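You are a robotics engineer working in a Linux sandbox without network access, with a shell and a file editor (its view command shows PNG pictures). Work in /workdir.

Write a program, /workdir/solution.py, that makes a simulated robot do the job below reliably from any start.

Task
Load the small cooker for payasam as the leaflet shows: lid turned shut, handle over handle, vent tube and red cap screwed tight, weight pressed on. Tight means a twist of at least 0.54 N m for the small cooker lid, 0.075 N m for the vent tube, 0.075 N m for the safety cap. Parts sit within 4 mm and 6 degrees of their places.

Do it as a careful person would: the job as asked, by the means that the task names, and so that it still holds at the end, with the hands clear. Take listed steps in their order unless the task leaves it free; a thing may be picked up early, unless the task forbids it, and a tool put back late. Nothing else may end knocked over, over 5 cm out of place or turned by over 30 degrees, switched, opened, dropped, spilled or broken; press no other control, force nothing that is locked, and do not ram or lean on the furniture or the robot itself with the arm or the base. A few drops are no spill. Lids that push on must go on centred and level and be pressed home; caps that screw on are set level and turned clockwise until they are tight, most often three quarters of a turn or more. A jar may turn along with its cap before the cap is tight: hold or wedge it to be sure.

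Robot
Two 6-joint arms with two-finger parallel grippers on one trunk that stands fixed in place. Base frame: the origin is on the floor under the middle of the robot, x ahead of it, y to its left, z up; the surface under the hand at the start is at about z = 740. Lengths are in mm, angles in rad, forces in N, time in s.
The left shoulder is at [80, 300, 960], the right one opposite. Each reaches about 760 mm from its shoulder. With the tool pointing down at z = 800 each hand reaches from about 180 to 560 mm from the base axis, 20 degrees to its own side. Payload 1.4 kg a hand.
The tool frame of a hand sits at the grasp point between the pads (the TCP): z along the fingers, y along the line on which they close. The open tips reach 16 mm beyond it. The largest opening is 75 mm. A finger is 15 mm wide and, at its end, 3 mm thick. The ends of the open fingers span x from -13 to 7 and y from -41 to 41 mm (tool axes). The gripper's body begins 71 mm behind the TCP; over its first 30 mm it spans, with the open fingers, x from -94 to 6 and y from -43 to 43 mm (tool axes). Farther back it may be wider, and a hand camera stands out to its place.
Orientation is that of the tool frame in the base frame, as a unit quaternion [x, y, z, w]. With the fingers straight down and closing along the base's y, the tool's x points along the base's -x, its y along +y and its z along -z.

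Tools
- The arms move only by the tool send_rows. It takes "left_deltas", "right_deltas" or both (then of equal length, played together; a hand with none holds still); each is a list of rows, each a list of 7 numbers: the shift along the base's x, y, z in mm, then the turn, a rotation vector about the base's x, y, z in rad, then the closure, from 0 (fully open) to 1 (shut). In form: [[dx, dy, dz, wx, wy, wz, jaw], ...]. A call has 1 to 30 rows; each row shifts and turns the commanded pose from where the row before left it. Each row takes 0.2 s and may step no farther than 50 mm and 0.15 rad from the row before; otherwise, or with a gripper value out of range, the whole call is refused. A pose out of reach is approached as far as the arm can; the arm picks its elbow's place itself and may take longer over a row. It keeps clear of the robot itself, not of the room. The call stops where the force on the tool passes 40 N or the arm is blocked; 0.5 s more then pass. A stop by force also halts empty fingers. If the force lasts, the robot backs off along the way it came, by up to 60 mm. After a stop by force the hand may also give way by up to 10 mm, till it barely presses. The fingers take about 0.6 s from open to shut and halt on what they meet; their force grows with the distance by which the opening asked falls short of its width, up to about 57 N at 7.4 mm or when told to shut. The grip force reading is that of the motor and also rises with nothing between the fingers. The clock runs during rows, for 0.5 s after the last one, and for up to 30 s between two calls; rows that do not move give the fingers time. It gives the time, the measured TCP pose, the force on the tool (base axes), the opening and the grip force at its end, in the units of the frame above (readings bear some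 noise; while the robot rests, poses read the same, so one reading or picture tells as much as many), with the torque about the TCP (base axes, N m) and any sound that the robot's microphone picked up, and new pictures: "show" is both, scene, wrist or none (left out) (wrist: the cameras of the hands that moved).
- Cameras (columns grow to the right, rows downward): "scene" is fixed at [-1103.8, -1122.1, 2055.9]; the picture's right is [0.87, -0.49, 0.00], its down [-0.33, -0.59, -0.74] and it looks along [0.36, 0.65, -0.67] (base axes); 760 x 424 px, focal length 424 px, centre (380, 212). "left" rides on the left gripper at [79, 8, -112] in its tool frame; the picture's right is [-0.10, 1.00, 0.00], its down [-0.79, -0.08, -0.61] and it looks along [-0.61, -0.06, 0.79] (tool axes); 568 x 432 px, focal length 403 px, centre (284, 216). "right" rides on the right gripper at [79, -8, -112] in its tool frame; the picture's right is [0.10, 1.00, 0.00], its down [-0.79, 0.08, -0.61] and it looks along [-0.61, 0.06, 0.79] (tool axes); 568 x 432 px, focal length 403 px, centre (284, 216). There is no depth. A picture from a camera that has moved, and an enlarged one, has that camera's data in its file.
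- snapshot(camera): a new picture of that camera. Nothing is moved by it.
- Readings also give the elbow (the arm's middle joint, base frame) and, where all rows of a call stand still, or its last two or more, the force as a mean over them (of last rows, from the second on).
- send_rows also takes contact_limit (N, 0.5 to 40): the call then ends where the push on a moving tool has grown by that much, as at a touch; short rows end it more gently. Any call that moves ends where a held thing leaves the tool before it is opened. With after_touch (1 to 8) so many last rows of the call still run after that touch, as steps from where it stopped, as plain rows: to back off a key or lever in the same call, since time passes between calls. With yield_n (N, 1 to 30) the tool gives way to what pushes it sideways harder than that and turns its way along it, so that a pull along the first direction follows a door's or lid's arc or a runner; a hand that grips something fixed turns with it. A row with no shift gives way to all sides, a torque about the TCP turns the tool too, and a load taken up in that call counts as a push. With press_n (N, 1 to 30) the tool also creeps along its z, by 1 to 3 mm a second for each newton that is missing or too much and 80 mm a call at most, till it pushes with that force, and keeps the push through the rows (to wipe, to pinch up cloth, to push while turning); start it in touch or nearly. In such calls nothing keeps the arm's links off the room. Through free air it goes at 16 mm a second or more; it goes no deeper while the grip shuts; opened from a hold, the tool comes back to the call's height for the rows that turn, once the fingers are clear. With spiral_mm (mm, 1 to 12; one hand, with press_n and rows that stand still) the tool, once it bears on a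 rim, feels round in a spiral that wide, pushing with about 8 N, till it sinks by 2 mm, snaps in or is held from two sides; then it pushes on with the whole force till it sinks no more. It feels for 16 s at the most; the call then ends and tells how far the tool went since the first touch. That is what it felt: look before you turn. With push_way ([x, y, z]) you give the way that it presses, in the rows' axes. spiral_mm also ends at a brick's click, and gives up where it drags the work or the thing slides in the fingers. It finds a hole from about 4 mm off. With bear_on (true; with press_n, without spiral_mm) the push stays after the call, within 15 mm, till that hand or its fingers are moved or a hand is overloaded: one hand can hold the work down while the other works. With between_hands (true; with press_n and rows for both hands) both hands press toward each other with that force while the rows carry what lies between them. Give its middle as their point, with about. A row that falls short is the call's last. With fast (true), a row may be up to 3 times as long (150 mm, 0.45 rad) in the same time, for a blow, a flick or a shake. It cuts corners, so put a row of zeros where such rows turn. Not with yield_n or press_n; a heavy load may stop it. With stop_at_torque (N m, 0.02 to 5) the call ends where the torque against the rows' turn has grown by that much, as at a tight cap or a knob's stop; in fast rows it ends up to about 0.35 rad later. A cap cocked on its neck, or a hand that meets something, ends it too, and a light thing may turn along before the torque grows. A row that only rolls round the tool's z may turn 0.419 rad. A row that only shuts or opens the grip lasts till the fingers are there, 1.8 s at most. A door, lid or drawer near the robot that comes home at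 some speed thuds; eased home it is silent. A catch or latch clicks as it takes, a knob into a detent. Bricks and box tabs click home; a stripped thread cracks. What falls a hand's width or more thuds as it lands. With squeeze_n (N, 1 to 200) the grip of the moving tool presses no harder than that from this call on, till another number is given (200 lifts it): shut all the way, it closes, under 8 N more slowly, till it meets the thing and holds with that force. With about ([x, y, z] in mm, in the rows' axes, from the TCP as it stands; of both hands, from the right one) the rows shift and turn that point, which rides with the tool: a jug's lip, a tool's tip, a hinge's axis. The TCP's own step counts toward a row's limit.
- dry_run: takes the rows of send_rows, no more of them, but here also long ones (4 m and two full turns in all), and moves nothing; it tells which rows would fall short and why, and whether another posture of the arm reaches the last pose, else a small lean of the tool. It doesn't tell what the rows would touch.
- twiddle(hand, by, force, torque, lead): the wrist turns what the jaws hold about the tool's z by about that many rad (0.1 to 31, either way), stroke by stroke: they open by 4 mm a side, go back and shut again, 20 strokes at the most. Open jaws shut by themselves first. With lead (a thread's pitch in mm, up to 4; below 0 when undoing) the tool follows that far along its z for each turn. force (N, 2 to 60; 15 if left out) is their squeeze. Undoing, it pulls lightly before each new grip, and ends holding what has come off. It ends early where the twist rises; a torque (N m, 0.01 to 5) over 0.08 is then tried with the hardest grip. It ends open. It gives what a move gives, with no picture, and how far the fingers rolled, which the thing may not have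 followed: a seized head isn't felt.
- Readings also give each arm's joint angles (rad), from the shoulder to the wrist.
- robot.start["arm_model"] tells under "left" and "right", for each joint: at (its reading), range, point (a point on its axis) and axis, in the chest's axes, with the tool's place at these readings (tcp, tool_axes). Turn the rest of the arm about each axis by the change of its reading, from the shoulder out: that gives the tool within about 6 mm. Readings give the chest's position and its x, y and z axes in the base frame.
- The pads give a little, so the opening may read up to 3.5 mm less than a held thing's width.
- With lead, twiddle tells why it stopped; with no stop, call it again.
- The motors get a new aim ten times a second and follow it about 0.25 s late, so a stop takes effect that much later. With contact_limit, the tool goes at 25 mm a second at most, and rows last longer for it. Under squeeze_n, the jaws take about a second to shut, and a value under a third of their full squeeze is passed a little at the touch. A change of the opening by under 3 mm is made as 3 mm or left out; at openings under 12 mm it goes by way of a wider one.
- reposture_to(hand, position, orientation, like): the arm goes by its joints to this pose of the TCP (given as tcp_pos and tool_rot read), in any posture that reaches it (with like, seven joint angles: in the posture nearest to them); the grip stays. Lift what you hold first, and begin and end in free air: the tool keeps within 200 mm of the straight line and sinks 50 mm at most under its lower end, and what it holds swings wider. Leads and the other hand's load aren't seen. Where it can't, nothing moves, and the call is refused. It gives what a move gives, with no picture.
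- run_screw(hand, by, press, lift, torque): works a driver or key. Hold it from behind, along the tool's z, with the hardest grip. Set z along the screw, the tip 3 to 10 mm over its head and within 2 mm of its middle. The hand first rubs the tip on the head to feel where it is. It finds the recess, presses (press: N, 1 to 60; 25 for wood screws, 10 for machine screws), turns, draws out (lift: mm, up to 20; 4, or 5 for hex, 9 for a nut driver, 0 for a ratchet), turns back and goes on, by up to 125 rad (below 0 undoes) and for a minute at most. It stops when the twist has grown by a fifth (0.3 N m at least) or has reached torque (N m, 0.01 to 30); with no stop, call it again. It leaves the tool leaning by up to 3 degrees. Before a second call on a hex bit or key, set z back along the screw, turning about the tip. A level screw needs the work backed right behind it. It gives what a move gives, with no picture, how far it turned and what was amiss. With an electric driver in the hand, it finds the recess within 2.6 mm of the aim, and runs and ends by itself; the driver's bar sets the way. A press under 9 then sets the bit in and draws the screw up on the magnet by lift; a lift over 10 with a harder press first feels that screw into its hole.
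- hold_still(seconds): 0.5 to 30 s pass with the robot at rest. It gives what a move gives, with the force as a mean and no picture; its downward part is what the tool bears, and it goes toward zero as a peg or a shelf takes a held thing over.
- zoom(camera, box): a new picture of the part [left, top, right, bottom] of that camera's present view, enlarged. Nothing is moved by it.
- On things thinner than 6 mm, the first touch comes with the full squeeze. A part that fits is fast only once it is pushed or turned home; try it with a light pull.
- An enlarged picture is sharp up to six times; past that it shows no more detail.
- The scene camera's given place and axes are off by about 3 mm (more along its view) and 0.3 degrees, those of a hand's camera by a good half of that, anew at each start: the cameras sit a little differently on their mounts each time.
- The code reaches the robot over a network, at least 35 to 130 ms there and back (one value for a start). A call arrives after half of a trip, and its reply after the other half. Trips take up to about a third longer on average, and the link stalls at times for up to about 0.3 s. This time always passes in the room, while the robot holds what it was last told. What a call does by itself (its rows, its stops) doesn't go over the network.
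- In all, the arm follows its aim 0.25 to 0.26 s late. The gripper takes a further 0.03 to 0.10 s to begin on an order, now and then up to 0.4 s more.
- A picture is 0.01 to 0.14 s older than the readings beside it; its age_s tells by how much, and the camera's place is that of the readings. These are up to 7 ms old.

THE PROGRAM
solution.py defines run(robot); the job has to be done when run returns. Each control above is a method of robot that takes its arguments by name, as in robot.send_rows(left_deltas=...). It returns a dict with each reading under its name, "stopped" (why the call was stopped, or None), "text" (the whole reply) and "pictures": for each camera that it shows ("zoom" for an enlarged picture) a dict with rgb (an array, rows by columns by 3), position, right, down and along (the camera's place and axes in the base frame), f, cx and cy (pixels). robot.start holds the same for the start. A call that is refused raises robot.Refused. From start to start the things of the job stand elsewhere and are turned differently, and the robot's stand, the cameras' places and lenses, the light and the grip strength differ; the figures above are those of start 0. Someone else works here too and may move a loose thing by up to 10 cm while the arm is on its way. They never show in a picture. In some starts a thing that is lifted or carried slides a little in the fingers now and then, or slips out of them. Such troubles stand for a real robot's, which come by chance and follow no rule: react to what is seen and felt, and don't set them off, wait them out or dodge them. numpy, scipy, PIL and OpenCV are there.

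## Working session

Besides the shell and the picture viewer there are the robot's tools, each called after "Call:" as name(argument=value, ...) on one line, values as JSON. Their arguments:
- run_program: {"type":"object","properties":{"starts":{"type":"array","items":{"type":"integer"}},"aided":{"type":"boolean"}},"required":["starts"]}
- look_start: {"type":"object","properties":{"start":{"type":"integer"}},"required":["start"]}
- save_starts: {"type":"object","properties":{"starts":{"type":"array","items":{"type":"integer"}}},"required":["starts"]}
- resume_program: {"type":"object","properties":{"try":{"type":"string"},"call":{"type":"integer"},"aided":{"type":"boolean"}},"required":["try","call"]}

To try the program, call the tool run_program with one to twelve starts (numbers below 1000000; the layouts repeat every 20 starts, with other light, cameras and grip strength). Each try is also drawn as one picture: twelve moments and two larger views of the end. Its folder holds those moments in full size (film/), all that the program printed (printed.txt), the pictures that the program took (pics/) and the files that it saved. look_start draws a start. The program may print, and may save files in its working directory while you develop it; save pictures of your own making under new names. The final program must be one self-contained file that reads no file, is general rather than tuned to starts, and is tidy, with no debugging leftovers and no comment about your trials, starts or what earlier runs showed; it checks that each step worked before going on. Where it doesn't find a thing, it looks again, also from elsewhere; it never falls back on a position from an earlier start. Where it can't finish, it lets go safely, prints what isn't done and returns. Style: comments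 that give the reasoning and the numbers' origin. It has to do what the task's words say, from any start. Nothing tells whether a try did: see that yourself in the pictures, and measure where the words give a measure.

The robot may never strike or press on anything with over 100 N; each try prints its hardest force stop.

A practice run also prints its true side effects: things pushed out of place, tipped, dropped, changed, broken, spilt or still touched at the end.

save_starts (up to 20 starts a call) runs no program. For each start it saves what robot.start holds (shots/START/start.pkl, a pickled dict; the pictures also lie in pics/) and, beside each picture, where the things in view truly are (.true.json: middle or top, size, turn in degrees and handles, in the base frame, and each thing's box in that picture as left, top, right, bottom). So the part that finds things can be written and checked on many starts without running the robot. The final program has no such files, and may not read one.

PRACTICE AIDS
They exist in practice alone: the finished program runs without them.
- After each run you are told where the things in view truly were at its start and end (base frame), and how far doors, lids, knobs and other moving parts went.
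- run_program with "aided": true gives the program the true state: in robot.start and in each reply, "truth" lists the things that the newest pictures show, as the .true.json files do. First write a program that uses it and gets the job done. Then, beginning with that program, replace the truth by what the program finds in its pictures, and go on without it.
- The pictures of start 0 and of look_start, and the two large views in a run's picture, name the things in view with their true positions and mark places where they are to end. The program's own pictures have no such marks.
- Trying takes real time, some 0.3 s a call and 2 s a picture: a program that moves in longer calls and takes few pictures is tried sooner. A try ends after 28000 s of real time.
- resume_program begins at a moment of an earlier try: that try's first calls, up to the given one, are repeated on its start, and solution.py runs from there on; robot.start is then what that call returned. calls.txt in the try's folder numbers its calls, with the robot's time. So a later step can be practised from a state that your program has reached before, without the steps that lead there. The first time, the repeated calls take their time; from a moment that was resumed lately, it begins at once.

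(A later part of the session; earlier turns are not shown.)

Call:
run_program(starts=[218,219,230,235,236,220,221,222])

```text
start 218: the program ran to its end; ended at 1386 s after 647 calls; force stops 0; side effects: none; picture: runs/075_start218/film.png
truly, at the start (base frame, mm): small cooker middle [425.0, -171.0, 801.0], turned -174.0 degrees; cooker grid middle [497.0, 18.0, 753.0], turned 93.0 degrees; dal pan middle [360.0, -365.0, 762.0], turned 90.0 degrees; jaggery pan middle [510.0, -365.0, 762.0], turned 90.0 degrees; pan cover middle [327.0, 28.0, 757.0], turned 90.0 degrees; rubber gasket middle [435.0, -605.0, 749.0], turned 90.0 degrees; small cooker lid middle [392.0, 254.0, 769.0], turned 157.0 degrees; vent tube middle [624.0, -463.0, 750.0], turned 146.0 degrees; safety cap middle [355.0, -465.0, 751.0], turned -134.0 degrees; whistle weight middle [303.0, -471.0, 756.0], turned -105.0 degrees; green tray middle [406.0, 168.0, 746.0], turned -90.0 degrees; green tray middle [435.0, -505.0, 746.0], turned -90.0 degrees
truly, at the end (base frame, mm): small cooker middle [331.0, -86.0, 801.0], turned 113.0 degrees; small cooker lid middle [329.0, -82.0, 877.0], turned 113.0 degrees; vent tube middle [347.0, -126.0, 909.0], turned -28.0 degrees; safety cap middle [367.0, -174.0, 901.0], turned -23.0 degrees; whistle weight middle [347.0, -126.0, 929.0], turned -25.0 degrees; green tray middle [435.0, -505.0, 746.0], turned -90.0 degrees; green tray middle [406.0, 168.0, 746.0], turned -90.0 degrees
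Trouble: the jaggery pan is not where it was.
Done.

start 219: the program ran to its end; ended at 1897 s after 898 calls; force stops 0; side effects: none; picture: runs/075_start219/film.png
truly, at the start (base frame, mm): small cooker middle [448.0, -32.0, 801.0], turned -180.0 degrees; cooker grid middle [503.0, 153.0, 753.0], turned 88.0 degrees; dal pan middle [357.0, -211.0, 762.0], turned 90.0 degrees; jaggery pan middle [507.0, -211.0, 762.0], turned 90.0 degrees; pan cover middle [343.0, 160.0, 757.0], turned 88.0 degrees; rubber gasket middle [431.0, -451.0, 749.0], turned 90.0 degrees; small cooker lid middle [431.0, 353.0, 769.0], turned -92.0 degrees; vent tube middle [609.0, -227.0, 750.0], turned 25.0 degrees; safety cap middle [447.0, -339.0, 751.0], turned 133.0 degrees; whistle weight middle [316.0, -354.0, 756.0], turned 169.0 degrees; green tray middle [429.0, 296.0, 746.0], turned -92.0 degrees; green tray middle [431.0, -351.0, 746.0], turned -90.0 degrees
truly, at the end (base frame, mm): small cooker middle [308.0, -27.0, 801.0], turned 140.0 degrees; small cooker lid middle [305.0, -23.0, 877.0], turned 139.0 degrees; vent tube middle [341.0, -55.0, 909.0], turned -164.0 degrees; whistle weight middle [341.0, -55.0, 929.0], turned -167.0 degrees; green tray middle [431.0, -351.0, 746.0], turned -90.0 degrees; green tray middle [429.0, 296.0, 746.0], turned -92.0 degrees
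Trouble: the grid is not where it was.
Trouble: the lid is not where it was.
Trouble: the fingers did not close on the vent tube as they should.
Trouble: the fingers met something beside the weight.
Trouble: the weight met something on its way down.
Done.

start 230: the program ran to its end; ended at 1449 s after 671 calls; force stops 0; side effects: none; picture: runs/075_start230/film.png
truly, at the start (base frame, mm): small cooker middle [403.0, -184.0, 801.0], turned 179.0 degrees; cooker grid middle [533.0, 13.0, 753.0], turned 89.0 degrees; dal pan middle [360.0, -365.0, 762.0], turned 90.0 degrees; jaggery pan middle [510.0, -365.0, 762.0], turned 90.0 degrees; pan cover middle [373.0, 17.0, 757.0], turned 89.0 degrees; rubber gasket middle [435.0, -605.0, 749.0], turned 90.0 degrees; small cooker lid middle [458.0, 212.0, 769.0], turned -91.0 degrees; vent tube middle [607.0, -310.0, 750.0], turned -49.0 degrees; whistle weight middle [361.0, -454.0, 756.0], turned 5.0 degrees; green tray middle [435.0, -505.0, 746.0], turned -90.0 degrees; green tray middle [456.0, 155.0, 746.0], turned -91.0 degrees
truly, at the end (base frame, mm): small cooker middle [307.0, -121.0, 801.0], turned 136.0 degrees; small cooker lid middle [303.0, -118.0, 877.0], turned 136.0 degrees; vent tube middle [337.0, -151.0, 909.0], turned 5.0 degrees; whistle weight middle [337.0, -151.0, 929.0], turned -44.0 degrees; green tray middle [435.0, -505.0, 746.0], turned -90.0 degrees; green tray middle [457.0, 155.0, 746.0], turned -91.0 degrees
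Done.

start 235: the program ran to its end; ended at 1552 s after 714 calls; force stops 0; side effects: none; picture: runs/075_start235/film.png
truly, at the start (base frame, mm): small cooker middle [461.0, -82.0, 801.0], turned -179.0 degrees; cooker grid middle [541.0, 96.0, 753.0], turned 90.0 degrees; dal pan middle [360.0, -277.0, 762.0], turned 93.0 degrees; jaggery pan middle [509.0, -269.0, 762.0], turned 93.0 degrees; pan cover middle [381.0, 95.0, 757.0], turned 90.0 degrees; rubber gasket middle [492.0, -505.0, 749.0], turned -158.0 degrees; small cooker lid middle [459.0, 293.0, 769.0], turned -90.0 degrees; vent tube middle [596.0, -363.0, 754.0], turned 23.0 degrees; safety cap middle [399.0, -367.0, 751.0], turned -136.0 degrees; whistle weight middle [329.0, -443.0, 756.0], turned -15.0 degrees; green tray middle [441.0, -413.0, 746.0], turned -87.0 degrees; green tray middle [460.0, 236.0, 746.0], turned -90.0 degrees
truly, at the end (base frame, mm): small cooker middle [321.0, -25.0, 801.0], turned 114.0 degrees; small cooker lid middle [320.0, -20.0, 877.0], turned 113.0 degrees; vent tube middle [339.0, -65.0, 909.0], turned 40.0 degrees; safety cap middle [359.0, -113.0, 901.0], turned -11.0 degrees; whistle weight middle [339.0, -65.0, 929.0], turned 15.0 degrees; green tray middle [441.0, -413.0, 746.0], turned -87.0 degrees; green tray middle [460.0, 236.0, 746.0], turned -90.0 degrees
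Done.

start 236: the program ran to its end; ended at 1442 s after 686 calls; force stops 0; side effects: none; picture: runs/075_start236/film.png
truly, at the start (base frame, mm): small cooker middle [395.0, -132.0, 801.0], turned -178.0 degrees; cooker grid middle [514.0, 56.0, 753.0], turned 85.0 degrees; dal pan middle [320.0, -323.0, 762.0], turned 91.0 degrees; jaggery pan middle [470.0, -319.0, 762.0], turned 91.0 degrees; pan cover middle [305.0, 55.0, 757.0], turned 90.0 degrees; rubber gasket middle [438.0, -525.0, 749.0], turned 9.0 degrees; small cooker lid middle [390.0, 275.0, 769.0], turned 0.0 degrees; vent tube middle [471.0, -399.0, 754.0], turned 103.0 degrees; safety cap middle [221.0, -267.0, 747.0], turned -180.0 degrees; whistle weight middle [281.0, -557.0, 756.0], turned -52.0 degrees; green tray middle [385.0, 195.0, 746.0], turned -90.0 degrees; green tray middle [398.0, -461.0, 746.0], turned -89.0 degrees; cooker leaflet middle [704.0, -133.0, 873.0], turned -86.0 degrees
truly, at the end (base frame, mm): small cooker middle [331.0, -62.0, 801.0], turned 110.0 degrees; small cooker lid middle [330.0, -57.0, 877.0], turned 109.0 degrees; vent tube middle [346.0, -103.0, 909.0], turned -26.0 degrees; safety cap middle [363.0, -152.0, 901.0], turned -150.0 degrees; whistle weight middle [346.0, -103.0, 929.0], turned 105.0 degrees; green tray middle [398.0, -461.0, 746.0], turned -89.0 degrees; green tray middle [385.0, 195.0, 746.0], turned -90.0 degrees
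Done.

start 220: the program ran to its end; ended at 1952 s after 897 calls; force stops 0; side effects: none; picture: runs/075_start220/film.png
truly, at the start (base frame, mm): small cooker middle [395.0, -180.0, 801.0], turned 180.0 degrees; cooker grid middle [454.0, 11.0, 753.0], turned 84.0 degrees; dal pan middle [310.0, -365.0, 762.0], turned 90.0 degrees; jaggery pan middle [460.0, -365.0, 762.0], turned 90.0 degrees; pan cover middle [295.0, 29.0, 757.0], turned 84.0 degrees; rubber gasket middle [439.0, -609.0, 749.0], turned -110.0 degrees; small cooker lid middle [397.0, 215.0, 769.0], turned -96.0 degrees; vent tube middle [561.0, -339.0, 750.0], turned 65.0 degrees; safety cap middle [418.0, -455.0, 751.0], turned -110.0 degrees; whistle weight middle [222.0, -461.0, 752.0], turned 89.0 degrees; green tray middle [390.0, 159.0, 746.0], turned -96.0 degrees; green tray middle [385.0, -505.0, 746.0], turned -90.0 degrees
truly, at the end (base frame, mm): small cooker middle [336.0, -102.0, 801.0], turned 111.0 degrees; small cooker lid middle [333.0, -97.0, 877.0], turned 112.0 degrees; vent tube middle [351.0, -142.0, 909.0], turned -22.0 degrees; safety cap middle [370.0, -190.0, 901.0], turned -4.0 degrees; whistle weight middle [351.0, -142.0, 929.0], turned -159.0 degrees; green tray middle [385.0, -505.0, 746.0], turned -90.0 degrees; green tray middle [390.0, 159.0, 746.0], turned -96.0 degrees
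Trouble: the weight is nowhere to be seen.
Done.

start 221: the program ran to its end; ended at 1456 s after 679 calls; force stops 0; side effects: none; picture: runs/075_start221/film.png
truly, at the start (base frame, mm): small cooker middle [495.0, -180.0, 801.0], turned 180.0 degrees; cooker grid middle [583.0, 10.0, 753.0], turned 86.0 degrees; dal pan middle [433.0, -368.0, 762.0], turned 92.0 degrees; jaggery pan middle [583.0, -363.0, 762.0], turned 92.0 degrees; pan cover middle [441.0, 6.0, 758.0], turned -5.0 degrees; rubber gasket middle [516.0, -605.0, 749.0], turned 92.0 degrees; small cooker lid middle [518.0, 212.0, 769.0], turned -94.0 degrees; vent tube middle [638.0, -458.0, 754.0], turned -116.0 degrees; safety cap middle [424.0, -448.0, 751.0], turned -3.0 degrees; whistle weight middle [402.0, -534.0, 756.0], turned 28.0 degrees; green tray middle [513.0, 155.0, 746.0], turned -94.0 degrees; green tray middle [513.0, -505.0, 746.0], turned -88.0 degrees
truly, at the end (base frame, mm): small cooker middle [331.0, -115.0, 801.0], turned 143.0 degrees; small cooker lid middle [326.0, -113.0, 877.0], turned 144.0 degrees; vent tube middle [365.0, -141.0, 909.0], turned -172.0 degrees; safety cap middle [407.0, -171.0, 901.0], turned 125.0 degrees; whistle weight middle [365.0, -141.0, 929.0], turned -106.0 degrees; green tray middle [513.0, -505.0, 746.0], turned -88.0 degrees; green tray middle [514.0, 155.0, 746.0], turned -94.0 degrees
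Done.

start 222: the program ran to its end; ended at 1542 s after 745 calls; force stops 0; side effects: none; picture: runs/075_start222/film.png
truly, at the start (base frame, mm): small cooker middle [445.0, -130.0, 801.0], turned 180.0 degrees; cooker grid middle [549.0, 55.0, 753.0], turned 91.0 degrees; dal pan middle [360.0, -315.0, 762.0], turned 90.0 degrees; jaggery pan middle [497.0, -302.0, 762.0], turned 90.0 degrees; pan cover middle [374.0, 56.0, 758.0], turned -30.0 degrees; rubber gasket middle [467.0, -560.0, 749.0], turned 90.0 degrees; small cooker lid middle [437.0, 308.0, 769.0], turned 144.0 degrees; vent tube middle [616.0, -338.0, 750.0], turned -80.0 degrees; safety cap middle [346.0, -500.0, 751.0], turned 104.0 degrees; whistle weight middle [373.0, -424.0, 756.0], turned -143.0 degrees; green tray middle [435.0, -455.0, 746.0], turned -90.0 degrees; green tray middle [467.0, 194.0, 746.0], turned -89.0 degrees
truly, at the end (base frame, mm): small cooker middle [318.0, -61.0, 801.0], turned 122.0 degrees; small cooker lid middle [316.0, -56.0, 877.0], turned 120.0 degrees; vent tube middle [341.0, -97.0, 909.0], turned -83.0 degrees; safety cap middle [367.0, -142.0, 901.0], turned 100.0 degrees; whistle weight middle [341.0, -97.0, 929.0], turned 164.0 degrees; green tray middle [435.0, -455.0, 746.0], turned -90.0 degrees; green tray middle [467.0, 194.0, 746.0], turned -89.0 degrees
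Trouble: the fingers did not close on the grid as they should.
Trouble: the fingers met something beside the vent tube.
Done.
```

```bash
cd /workdir && cat tools/stages.py; cat exp/peekstub.py; python3 tools/stages.py 075_start218 075_start219 075_start230 075_start235; cp pics/a.png pics/s1.png; python3 tools/stages.py 075_start236 075_start220 075_start221 075_start222; cp pics/a.png pics/s2.png
```

```text
# stages.py RUN ... -> pics/a.png : per try the last steep look at grid, dal, jaggery, gasket, and the last zooms of cap and weight
import sys,glob,os,json,cv2,numpy as np
S=200
num=lambda f:int(os.path.basename(f).split('_')[0])
def looks(run):
    out=[]
    for f in sorted(glob.glob(f'/workdir/runs/{run}/pics/*.json'),key=num):
        if 'scene' in f or 'zoom' in f or num(f)<66: continue
        j=json.load(open(f)); p=np.array(j['position']); R=np.array([j['right'],j['down'],j['along']]); s=R.T@np.array([0,-0.23,1.]); s/=np.linalg.norm(s)
        t=(862-p[2])/s[2]; q=p+t*s
        if 255<t<345 and s[2]<-0.88 and 230<q[0]<420 and -190<q[1]<40: out.append((num(f),cv2.imread(f[:-4]+'png')[:310,100:468]))
    return out
def ch(im): return [k.astype(float)+1 for k in cv2.split(im)]
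rows=[]
for run in sys.argv[1:]:
    cs=looks(run); k=''
    for n,im in cs:
        b,g,r=ch(im[20:220,110:-110]); food=(b<0.55*r); yel=(food&(g-b>0.6*(r-b))).mean(); bro=(food&(g-b<0.48*(r-b))&(g-b>0.15*(r-b))).mean()
        B,G,R=ch(im); red=((G<0.6*R)&(np.abs(G-B)<0.1*R)&(R>70)); red=cv2.erode(red.astype(np.uint8),np.ones((4,4))).sum()
        k+='y' if yel>0.1 else 'r' if red>8 and bro<0.13 and 'b' in k else 'b' if bro>0.13 and 'y' in k else '-'
    print(run,k)
    try:
        y0=k.index('y'); b0=k.index('b'); r0=k.index('r',b0); pick=[y0-1,k.rindex('y',0,r0),k.rindex('b',0,r0),r0-1]
    except ValueError: print('  stages not told apart'); continue
    zi=[cv2.imread(f) for f in sorted(glob.glob(f'/workdir/runs/{run}/pics/*zoom*.png'),key=num)[-16:]]
    def redness(im):
        B,G,R=ch(im); h,w=B.shape; return ((G<0.45*R)&(R>70))[h//4:-h//4,w//3:-w//3].mean()
    caps=[im for im in zi if redness(im)>0.2]
    row=[cv2.resize(cs[i][1],(237,S),interpolation=cv2.INTER_AREA) for i in pick]+[cv2.resize(im[::-1,::-1][:,68:500],(S,S),interpolation=cv2.INTER_AREA) for im in ((caps or zi)[-1],zi[-1])]
    for im,i in zip(row,pick): cv2.putText(im,str(cs[i][0]),(3,S-6),0,0.5,(0,255,255),1)
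    cv2.putText(row[0],run[-3:],(3,20),0,0.7,(0,255,255),2); rows.append(np.hstack(row))
cv2.imwrite('/workdir/pics/a.png',np.vstack(rows))
import numpy as np
def run(robot):
    seen = {t["name"]: t for t in robot.start.get("truth") or []}
    for camera in ("left", "right"):
        seen.update({t["name"]: t for t in robot.snapshot(camera=camera).get("truth") or []})
    c = seen["small cooker"]; a = np.radians(c["yaw"])
    axis = np.array(c["centre"][:2]) - 42.7 * np.array([np.cos(a), np.sin(a)])
    print("; ".join(f"{n} off {np.linalg.norm(t['centre'][:2] - axis):.1f} z {t['centre'][2]} tilt {t['tilt']}" for n, t in seen.items()
                    if n in ("cooker grid", "dal pan", "jaggery pan", "pan cover", "rubber gasket")))
075_start218 ---yyybb-----rrrrrrr
075_start219 -----yybyyybb-----rrrrrrrr-r
075_start230 -----yyybb----rrrrrrr
075_start235 ----yyyybbbb----rrrrrrr
075_start236 -----yybb----rrrrrrrrr
075_start220 -------yyybb-----rrrrrrr
075_start221 ------yybb----rrrrrrr
075_start222 ----yybb----rrrrrrrrrrrr
```

View /workdir/pics/s1.png

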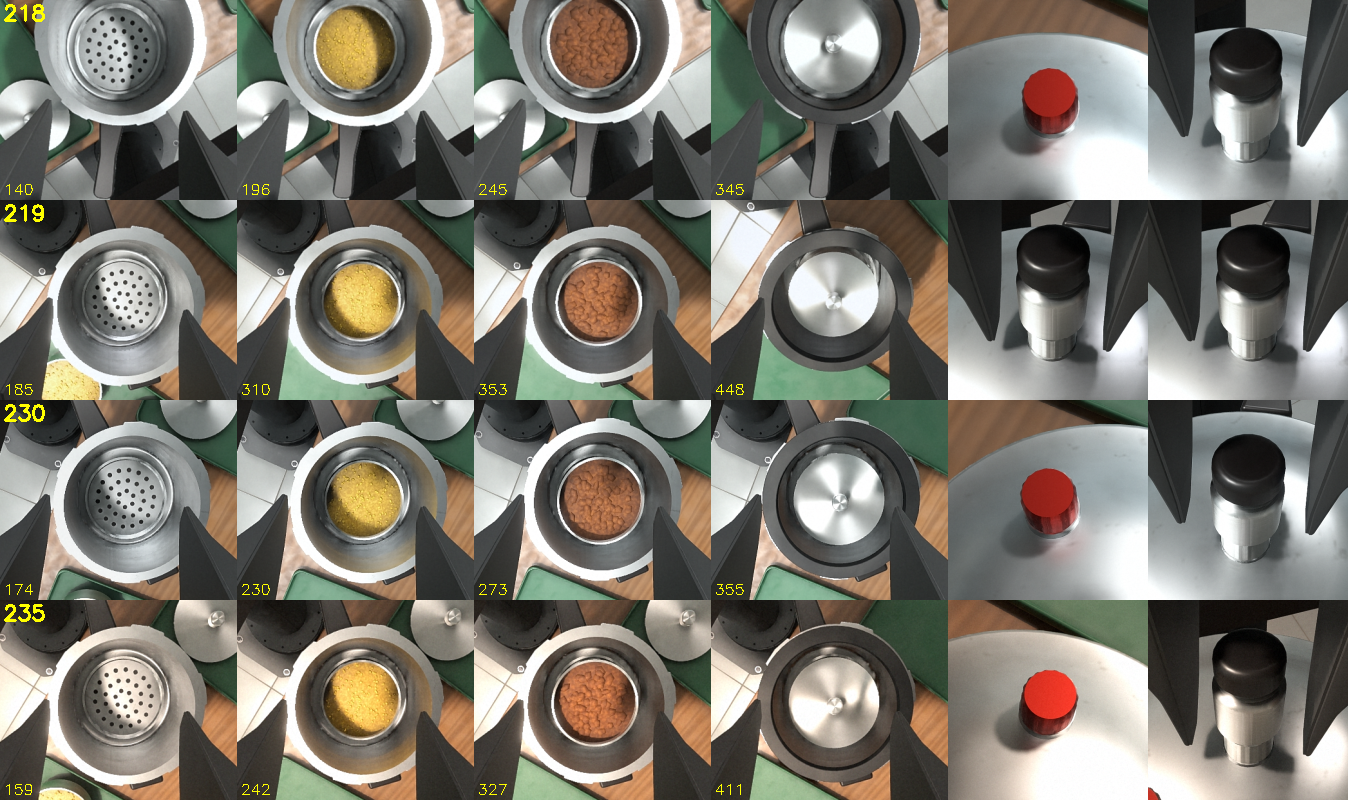

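View /workdir/pics/s2.png

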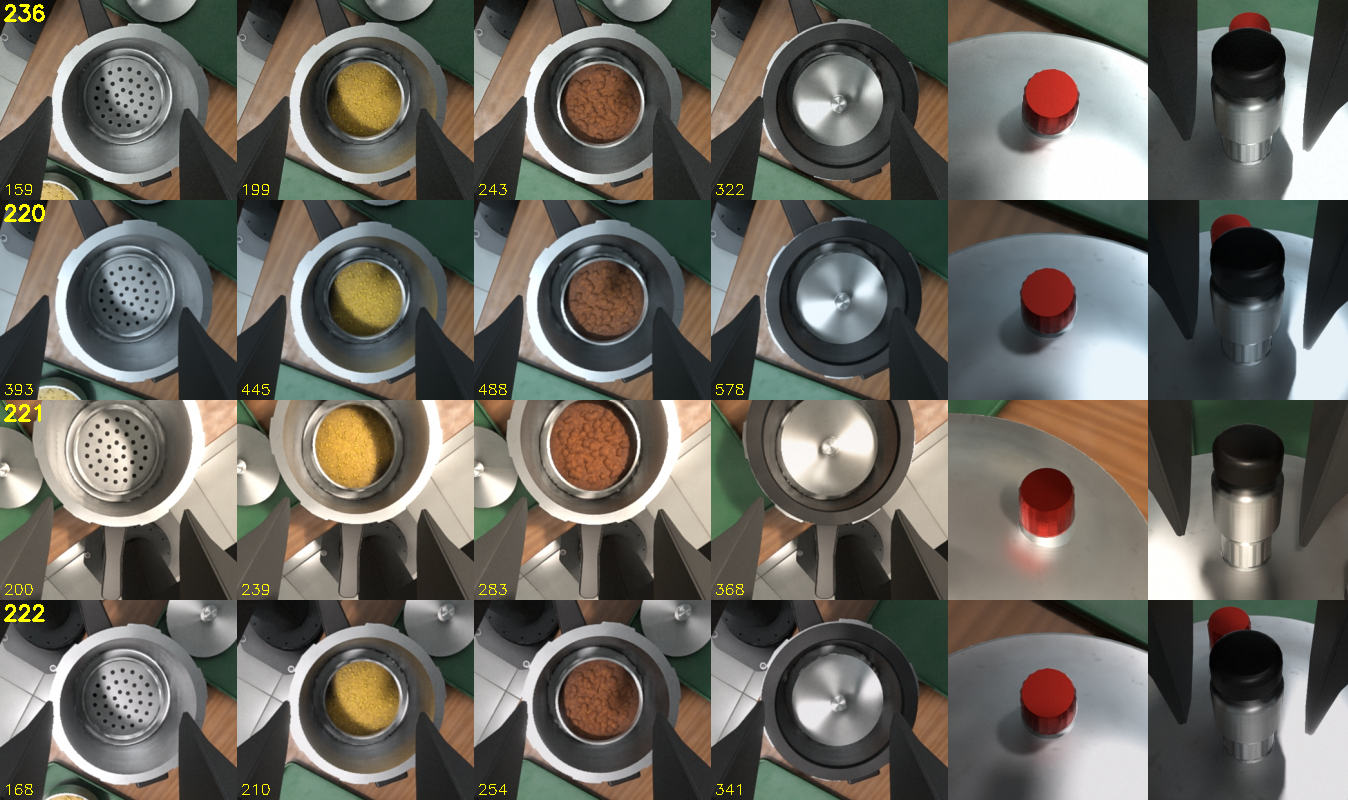

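```bash
cd /workdir && cat tools/sheet.py tools/callof.py | head -40; ls runs/075_start219/pics | tail -60 | grep png | tr '\n' ' '; tail -5 runs/075_start219/calls.txt | cut -c1-200; cat runs/075_start219/printed.txt
```

```text
# sheet.py RUN from to [cols] [width] [all] -> pics/a.png : an unaided try's own pictures with numbers in a range
import sys,glob,os,cv2,numpy as np
run,a,b=sys.argv[1],int(sys.argv[2]),int(sys.argv[3]); cols=int(sys.argv[4]) if len(sys.argv)>4 else 6; w=int(sys.argv[5]) if len(sys.argv)>5 else 236
num=lambda f:int(os.path.basename(f).split('_')[0])
fs=[f for f in sorted(glob.glob(f'/workdir/runs/{run}/pics/*.png'),key=num) if a<=num(f)<=b and (len(sys.argv)>6 or 'zoom' not in f)]
print(len(fs),[num(f) for f in fs][:60]); ims=[]
for f in fs[:48]:
    im=cv2.imread(f); im=cv2.resize(im if 'zoom' in f else im[:340],(w,int(w*0.6)),interpolation=cv2.INTER_AREA); cv2.putText(im,os.path.basename(f)[:-4].replace('_left','L').replace('_right','R').replace('_zoom','z'),(3,16),0,0.5,(0,255,255),2); ims.append(im)
while len(ims)%cols: ims.append(ims[0]*0)
cv2.imwrite('/workdir/pics/a.png',np.vstack([np.hstack(ims[k:k+cols]) for k in range(0,len(ims),cols)]))
# callof.py RUN pic... -> the calls that took those pictures (by aligning short calls with picture numbers)
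import sys,glob,os,numpy as np
def mapping(run):
    L=[l.split() for l in open(f'/workdir/runs/{run}/calls.txt')]; t=np.array([0]+[float(l[1]) for l in L]); name=['']+[l[3] for l in L]
    P=sorted((int(os.path.basename(f).split('_')[0]),'zoom' in f) for f in glob.glob(f'/workdir/runs/{run}/pics/*.png') if not os.path.basename(f).startswith('000'))
    N=120; cost=np.zeros(N); back=[]
    for p,z in P:
        best=np.array([min(range(o+1),key=lambda k:cost[k]+0.05*(o-k)**2) for o in range(N)]); back.append(best)
        own=np.array([9 if not 0<p-o<len(t) or (name[p-o]=='zoom')!=z else 0 if z or 0.6<t[p-o]-t[p-o-1]<1.0 else 1 for o in range(N)])
        cost=cost[best]+0.05*(np.arange(N)-best)**2+own
    o=int(cost.argmin()); m={}
    for (p,z),b in zip(P[::-1],back[::-1]): m[p]=p-o; o=b[o]
    return m
if __name__=='__main__':
    m=mapping(sys.argv[1]); print(sys.argv[1],[(p,int(m[int(p)])) for p in sys.argv[2:]])
869_left.png 871_left.png 875_right.png 877_right.png 879_right.png 881_right.png 883_right.png 885_right.png 887_right.png 889_right.png 893_right.png 894_zoom.png 897_right.png 898_zoom.png 901_right.png 902_zoom.png 905_right.png 906_zoom.png 908_right.png 909_zoom.png 925_right.png 926_zoom.png 929_right.png 930_zoom.png 933_right.png 934_zoom.png 944_right.png 945_zoom.png 958_right.png 959_zoom.png 894 1887.4 s send_rows
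895 1888.1 s send_rows
896 1888.2 s zoom
897 1890.8 s send_rows
898 1896.7 s send_rows
Trouble: the grid is not where it was.
Trouble: the lid is not where it was.
Trouble: the fingers did not close on the vent tube as they should.
Trouble: the fingers met something beside the weight.
Trouble: the weight met something on its way down.
Done.
```

View /workdir/runs/075_start219/film.png

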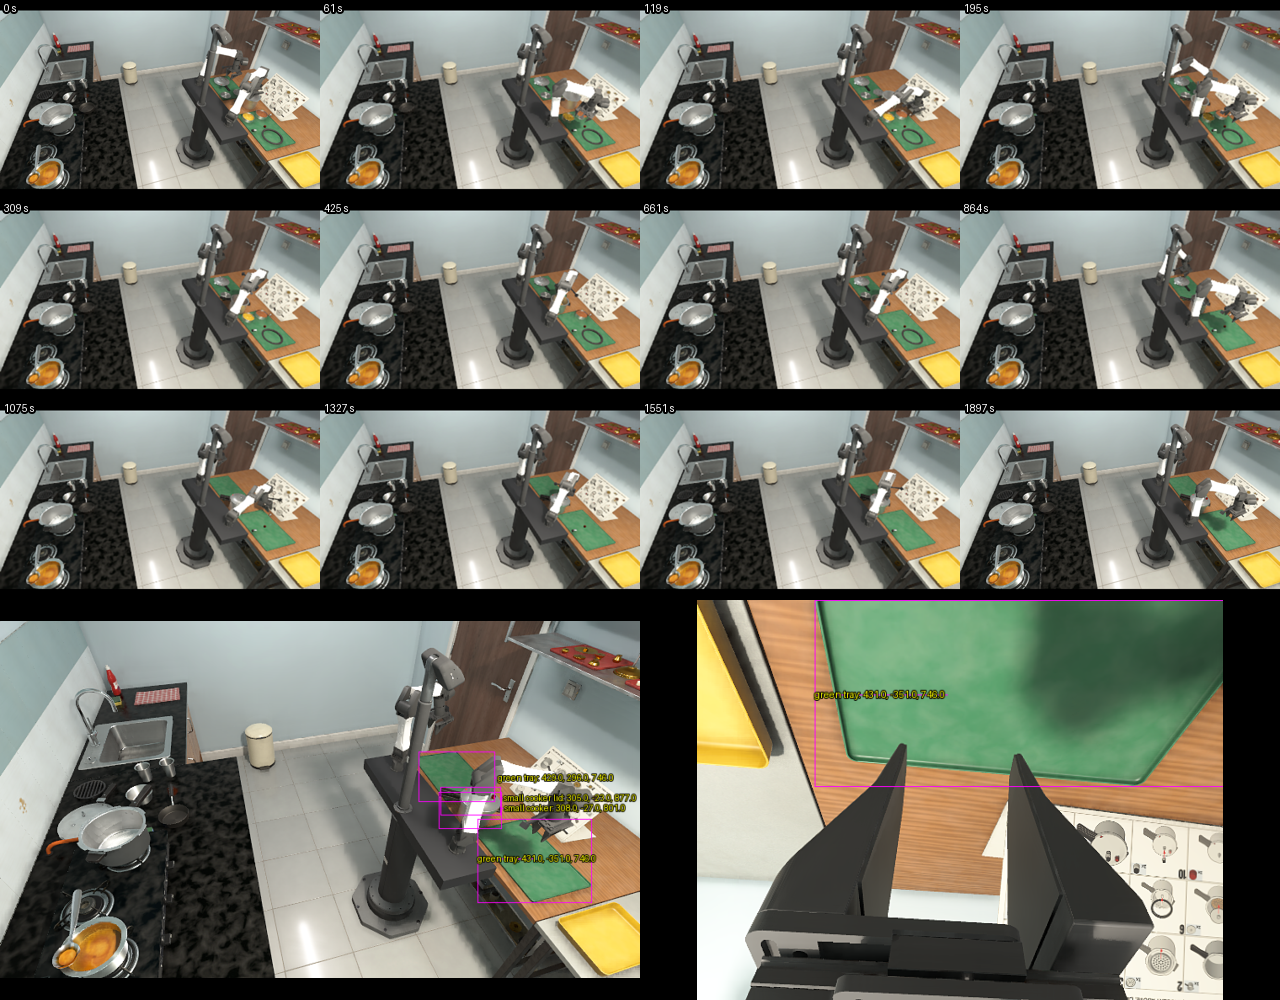

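```bash
cd /workdir && python3 tools/sheet.py 075_start219 780 960 8 176 all
```

```text
55 [789, 792, 793, 796, 797, 800, 801, 804, 805, 809, 810, 816, 817, 821, 822, 825, 826, 829, 830, 855, 857, 859, 861, 864, 866, 869, 871, 875, 877, 879, 881, 883, 885, 887, 889, 893, 894, 897, 898, 901, 902, 905, 906, 908, 909, 925, 926, 929, 930, 933, 934, 944, 945, 958, 959]
```

View /workdir/pics/a.png

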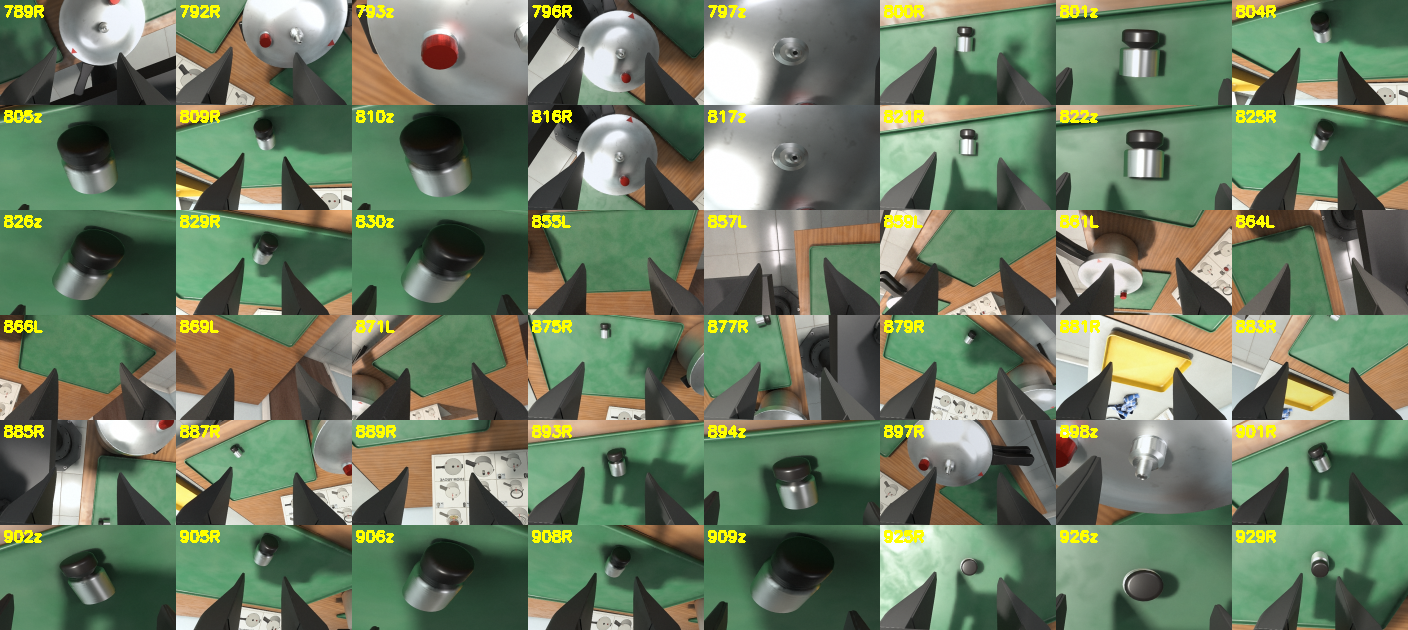

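```bash
cd /workdir && cat src/10_geom.py src/20_arm.py; awk 'length>130 {print FILENAME": "FNR": "length}' src/*.py
```

```text
"""Loads the small cooker for payasam in the leaflet's order: grid, dal pan, jaggery pan, pan cover, gasket,
lid (turned shut, handle over handle), vent tube and red cap (screwed tight), weight (pressed on).

The wrists are off by degrees from what they read, so both arms are first calibrated on the trays' outlines.
Every part is found by fitting its shape to the edges in a hand camera's picture. It is measured again just
before it is gripped, in the fingers and in its place, each time from a posture near the one in which the hand
will act, so that the arm's remaining error cancels. A step that does not come off raises Trouble; the robot
then lets go, looks again and begins that step anew.

Lengths are in mm, angles in rad unless degrees are named, and poses are 4 x 4 matrices in the base frame.
"""
from copy import copy
from functools import lru_cache

import cv2
import numpy as np
from numpy.linalg import inv
from scipy.optimize import least_squares
from scipy.spatial import cKDTree
from scipy.spatial.transform import Rotation

DEG = np.pi / 180
UP = np.array([0.0, 0.0, 1.0])
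DOWN = np.diag([-1.0, 1.0, -1.0])  # fingers down, closing along y, camera toward the robot
TABLE = 740.0                      # given by the task
TRAY_FLOOR = 744.0


class Trouble(Exception):
    """A step did not come off; the caller may look again and retry."""


# ---------------------------------------------------------------- geometry

def rot(vector):
    """Rotation matrix of a rotation vector (Rodrigues' formula)."""
    return cv2.Rodrigues(np.asarray(vector, float).reshape(3, 1))[0]


def rotvec(R):
    return Rotation.from_matrix(R).as_rotvec()


def axis_turn(axis, a):
    a = np.asarray(a, float)
    i, j = (axis + 1) % 3, (axis + 2) % 3
    R = np.zeros(a.shape + (3, 3))
    R[..., axis, axis] = 1
    R[..., i, i] = R[..., j, j] = np.cos(a)
    R[..., j, i], R[..., i, j] = np.sin(a), -np.sin(a)
    return R


def Rx(a):
    return axis_turn(0, a)


def Ry(a):
    return axis_turn(1, a)


def Rz(a):
    return axis_turn(2, a)


def pose(R=np.eye(3), p=(0, 0, 0)):
    """A 4 x 4 pose. Like most functions here it also takes whole stacks."""
    T = np.zeros(np.broadcast_shapes(np.shape(R)[:-2], np.shape(p)[:-1]) + (4, 4))
    T[..., :3, :3], T[..., :3, 3], T[..., 3, 3] = R, p, 1
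    return T


def at(x=0.0, y=0.0, z=0.0):
    return pose(p=(x, y, z))


def apply(T, points):
    origin = T[:3, 3] if T.ndim == 2 else T[..., None, :3, 3]
    return np.asarray(points, float) @ T[..., :3, :3].swapaxes(-1, -2) + origin


def shifted(T, by):
    return pose(T[..., :3, :3], T[..., :3, 3] + by)


def raised(T, height):
    return shifted(T, UP * height)


def turned(T, vector, about):
    """T turned by a rotation vector about a point."""
    R = rot(vector)
    return pose(R @ T[:3, :3], about + R @ (T[:3, 3] - about))


def norm(v):
    return np.linalg.norm(v, axis=-1)


def unit(v):
    v = np.asarray(v, float)
    return v / np.maximum(norm(v), 1e-9)[..., None]


def wrap(a):
    return (a + np.pi) % (2 * np.pi) - np.pi


def heading(a):
    """Level unit vector(s) at the angle(s) a."""
    a = np.asarray(a, float)
    return np.stack([np.cos(a), np.sin(a), np.zeros_like(a)], -1)


def bearing(v):
    return np.arctan2(v[..., 1], v[..., 0])


def angle_between(a, b):
    return np.arccos(np.clip((unit(a) * unit(b)).sum(-1), -1, 1))


def swing(a, b):
    """The shortest rotation that takes direction a to direction b."""
    return rot(unit(np.cross(a, b)) * angle_between(a, b))


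def gap(A, B):
    """Shift and rotation vector that lead from pose A to pose B."""
    return B[:3, 3] - A[:3, 3], rotvec(B[:3, :3] @ A[:3, :3].T)


def line(A, B, step=30.0, turn=0.1):
    """Poses along the straight way from A (left out) to B."""
    d, w = gap(A, B)
    n = int(max(norm(d) / step, norm(w) / turn)) + 1
    share = np.arange(1, n + 1)[:, None] / n
    return pose(Rotation.from_rotvec(w * share).as_matrix() @ A[:3, :3], A[:3, 3] + d * share)


def grid_of(*ranges):
    """All combinations of the values in the ranges, one array for each range."""
    return [values.ravel() for values in np.meshgrid(*ranges, indexing="ij")]


# ---------------------------------------------------------------- the arms

# Link lengths and joint ranges as robot.start["arm_model"] gives them. The six angles are
# counted alike for both arms: yaw, shoulder, elbow, wrist pitch, wrist swing, roll.
SHOULDER = {"left": np.array([60.0, 300.0, 960.0]), "right": np.array([60.0, -300.0, 960.0])}
UPPER_ARM, FOREARM, WRIST, ELBOW_ZERO = 264.0, 252.3, 73.9, 0.240
WRIST_IN_TOOL = np.array([-44.0, 0.0, -166.4])
Q_MIN = np.array([-2.58, -1.535, 0.035, -1.535, -1.535, -2.059])
Q_MAX = np.array([2.58, 2.059, 3.054, 1.535, 1.535, 2.059])
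FULL_OPENING = 75.0


def links(side, q):
    """Places of the elbow, the wrist's pitch joint and the wrist's centre."""
    yaw, shoulder, elbow, wrist = np.moveaxis(q[..., :4, None], -2, 0)
    out = heading(yaw[..., 0])
    points = [SHOULDER[side] + 20 * out]
    for length, lean in (UPPER_ARM, shoulder), (FOREARM, shoulder + elbow - ELBOW_ZERO), (WRIST, shoulder + elbow + wrist):
        points.append(points[-1] + length * (np.sin(lean) * out + np.cos(lean) * UP))
    return points[1:]


def forward(side, q):
    """Tool pose at the joint angles q."""
    R = Rz(q[..., 0]) @ Ry(q[..., 1:4].sum(-1) - np.pi) @ Rx(q[..., 4]) @ Rz(q[..., 5]) @ DOWN
    return pose(R, links(side, q)[2] - R @ WRIST_IN_TOOL)


def inverse(side, T):
    """Joint angles for a tool pose. Beyond the reach the elbow angle comes out negative."""
    wrist = T[..., :3, :3] @ WRIST_IN_TOOL + T[..., :3, 3] - SHOULDER[side]
    yaw = bearing(wrist)
    M = Rz(-yaw) @ T[..., :3, :3]
    side_swing = np.arcsin(np.clip(M[..., 1, 2], -1, 1))
    pitch = np.arctan2(-M[..., 0, 2], -M[..., 2, 2])
    roll = bearing((Rx(-side_swing) @ Ry(-pitch) @ M @ DOWN)[..., 0])
    out = norm(wrist[..., :2]) + WRIST * np.sin(pitch) - 20
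    up = wrist[..., 2] + WRIST * np.cos(pitch)
    cosine = (out ** 2 + up ** 2 - UPPER_ARM ** 2 - FOREARM ** 2) / (2 * UPPER_ARM * FOREARM)
    bend = np.arccos(np.clip(cosine, -1, 1))
    shoulder = np.arctan2(out, up) - np.arctan2(FOREARM * np.sin(bend), UPPER_ARM + FOREARM * np.cos(bend))
    elbow = bend + ELBOW_ZERO
    return np.stack([yaw, shoulder, np.where(cosine < 0.99, elbow, -cosine),
                     pitch + np.pi - shoulder - elbow, side_swing, roll], -1)


def sag(q):
    """How far shoulder and wrist give under the arm's own weight (fitted to camera poses)."""
    give, pitch = np.zeros_like(q), np.sin(q[..., 1:4].sum(-1))
    reach = UPPER_ARM * np.sin(q[..., 1]) + FOREARM * np.sin(q[..., 1] + q[..., 2] - ELBOW_ZERO) + WRIST * pitch
    give[..., 1], give[..., 3], give[..., 4] = 0.67 * reach / 400, 0.84 * pitch, -0.76 * np.sin(q[..., 4])
    return give * DEG


def camera_mount(side):
    """The hand camera's nominal pose in the tool frame (from the task's figures)."""
    s = 1 if side == "left" else -1
    u, _, v = np.linalg.svd([[-0.097 * s, -0.7872, -0.609], [0.9953, -0.077 * s, -0.0595 * s],
                             [0, -0.6118, 0.791]])
    return pose(u @ v, [79, 8 * s, -112.3])


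class Hand:
    """One arm. Its callers deal in true poses; the errors of the readings are undone here."""

    def __init__(self, rig, side):
        self.rig, self.side = rig, side
        self.offsets = np.zeros(6)   # true joint angles less those read
        self.stand = np.eye(4)       # how the whole arm is tilted and shifted against its readings
        self.drift = 0.0             # the share of that in height which was found after the calibration
        self.mount = camera_mount(side)
        self.jaw = 0.0
        self.whole = None            # the newest picture that is not enlarged

    def read(self, name):
        return np.array(self.rig.reply[f"{self.side}_{name}"], float)

    @property
    def width(self):
        return float(self.read("gripper_width"))

    @property
    def force(self):
        return self.read("contact_force")

    @property
    def read_pose(self):
        return pose(Rotation.from_quat(self.read("tool_rot")).as_matrix(), self.read("tcp_pos"))

    @property
    def joints(self):
        return inverse(self.side, self.read_pose)

    @property
    def tool(self):
        return self.tool_at(self.joints)

    def tool_at(self, q):
        return self.stand @ forward(self.side, q + self.offsets + sag(q))

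    def correct_height(self, error):
        """Takes note that the tool is that much lower than reckoned. In all that is never over 7 mm."""
        change = np.clip(self.drift - error, -7, 7) - self.drift
        self.drift, self.stand = self.drift + change, raised(self.stand, change)

    def joints_for(self, T):
        q = inverse(self.side, inv(self.stand) @ T) - self.offsets
        return q - sag(q)

    def margin(self, T):
        """Least distance (rad) of a joint from its stop at the pose T; negative if out of reach.

        A nearly straight elbow is as bad as a stop, so 125 mm of reach in hand count as one radian.
        """
        q = self.joints_for(T)
        in_hand = (UPPER_ARM + FOREARM) * (1 - np.cos((q[..., 2] - ELBOW_ZERO) / 2))
        return np.minimum(np.minimum(q - Q_MIN, Q_MAX - q).min(-1), in_hand / 125)

    def within_reach(self, way):
        """The poses of a way up to the first that is out of reach."""
        return way[np.minimum.accumulate(self.margin(way)) > 0]

    def rows(self, path):
        """Rows that lead from the present readings through the true poses of path.

        They add to the robot's last aim, so each call makes up for what friction left over from the one before.
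        """
        rows, last = [], self.read_pose
        for q in map(self.joints_for, path):
            if q[2] < 0:
                raise Trouble(f"the {self.side} hand would have to go beyond its reach")
            for step in line(last, forward(self.side, q), 48.0, 0.145):
                rows.append([*np.concatenate(gap(last, step)).tolist(), self.jaw])
                last = step
        return rows

    def send(self, rows, **options):
        """Plays rows; gives the reason why they were cut short, or None."""
        for k in range(0, len(rows), 30):
            reply = self.rig.call("send_rows", **{self.side + "_deltas": rows[k:k + 30]}, **options)
            if reply["stopped"] or "out of reach" in reply["text"]:
                return reply["stopped"] or "out of reach"
        return None

    def rest(self, rows=1):
        return [[0.0] * 6 + [self.jaw]] * rows

    def follow(self, path, **options):
        return self.send(self.rows(path), **options)

    def move(self, T, step=30.0, **options):
        """A straight move. A last row at rest lets the lagging arm arrive before it is read."""
        return self.follow([*line(self.tool, T, step), T], **options)

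    def settle(self, T, within=0.6, tries=3):
        """Friction leaves the arm a millimetre or two off its aim: nudge it until it reads right."""
        for _ in range(tries):
            d, w = gap(self.tool, T)
            if norm(d) < within and norm(w) < within * DEG:
                break
            self.move(T)
        return norm(gap(self.tool, T)[0])

    def sink(self, depth):
        """Lowers the aim by depth, whatever is in the way, and gives how far the tool has followed."""
        before, count = self.tool[2, 3], int(abs(depth) / 2) + 1
        self.send([[0, 0, -depth / count, 0, 0, 0, self.jaw]] * count + self.rest())
        return before - self.tool[2, 3]

    def slide(self, way, **options):
        """Shifts the aim by a short way. Correcting that by the readings would wind the soft arm up, and it would overshoot."""
        self.send(self.rest(3) + [[*(way / 6).tolist(), 0, 0, 0, self.jaw]] * 6 + self.rest(2), **options)

    def open_to(self, width):
        self.jaw = float(np.clip(1 - width / FULL_OPENING, 0, 1))
        self.send(self.rest())

    def grip(self, force=200):
        self.jaw = 1.0
        self.send(self.rest(3), squeeze_n=force)
        return self.width

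    def look(self):
        """A picture after a row at rest, so that the arm has stopped creeping and the readings go with it."""
        self.send(self.rest(), show="wrist")
        self.whole = self.rig.reply["pictures"][self.side]
        return View(self, self.whole)

    def zoom(self, centre, radius):
        """An enlarged view of a ball in space; six times is as far as the detail goes."""
        local = apply(inv(self.tool @ self.mount), centre)
        whole = self.whole
        rows, columns = whole["rgb"].shape[:2]
        half = np.clip(whole["f"] * radius / local[2], rows / 12, rows / 2) * np.array([columns / rows, 1])
        middle = np.clip(whole["f"] * local[:2] / local[2] + [whole["cx"], whole["cy"]], half, [columns, rows] - half)
        box = [int(round(v)) for v in (*(middle - half), *(middle + half))]
        return View(self, self.rig.robot.zoom(camera=self.side, box=box)["pictures"]["zoom"])


class Rig:
    """The robot with its newest readings."""

    def __init__(self, robot):
        self.robot, self.reply = robot, robot.start
        self.left, self.right = Hand(self, "left"), Hand(self, "right")
        self.hands = (self.left, self.right)

    def call(self, control, **arguments):
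        self.reply = getattr(self.robot, control)(**arguments)
        return self.reply

    def other(self, hand):
        return self.right if hand is self.left else self.left
src/55_finding.py: 15: 136
src/60_table.py: 69: 131
src/60_table.py: 70: 134
src/60_table.py: 142: 132
src/60_table.py: 192: 131
src/60_table.py: 257: 132
src/70_handling.py: 149: 131
src/70_handling.py: 153: 136
src/70_handling.py: 245: 133
src/80_steps.py: 136: 133
src/80_steps.py: 250: 133
src/80_steps.py: 415: 135
```

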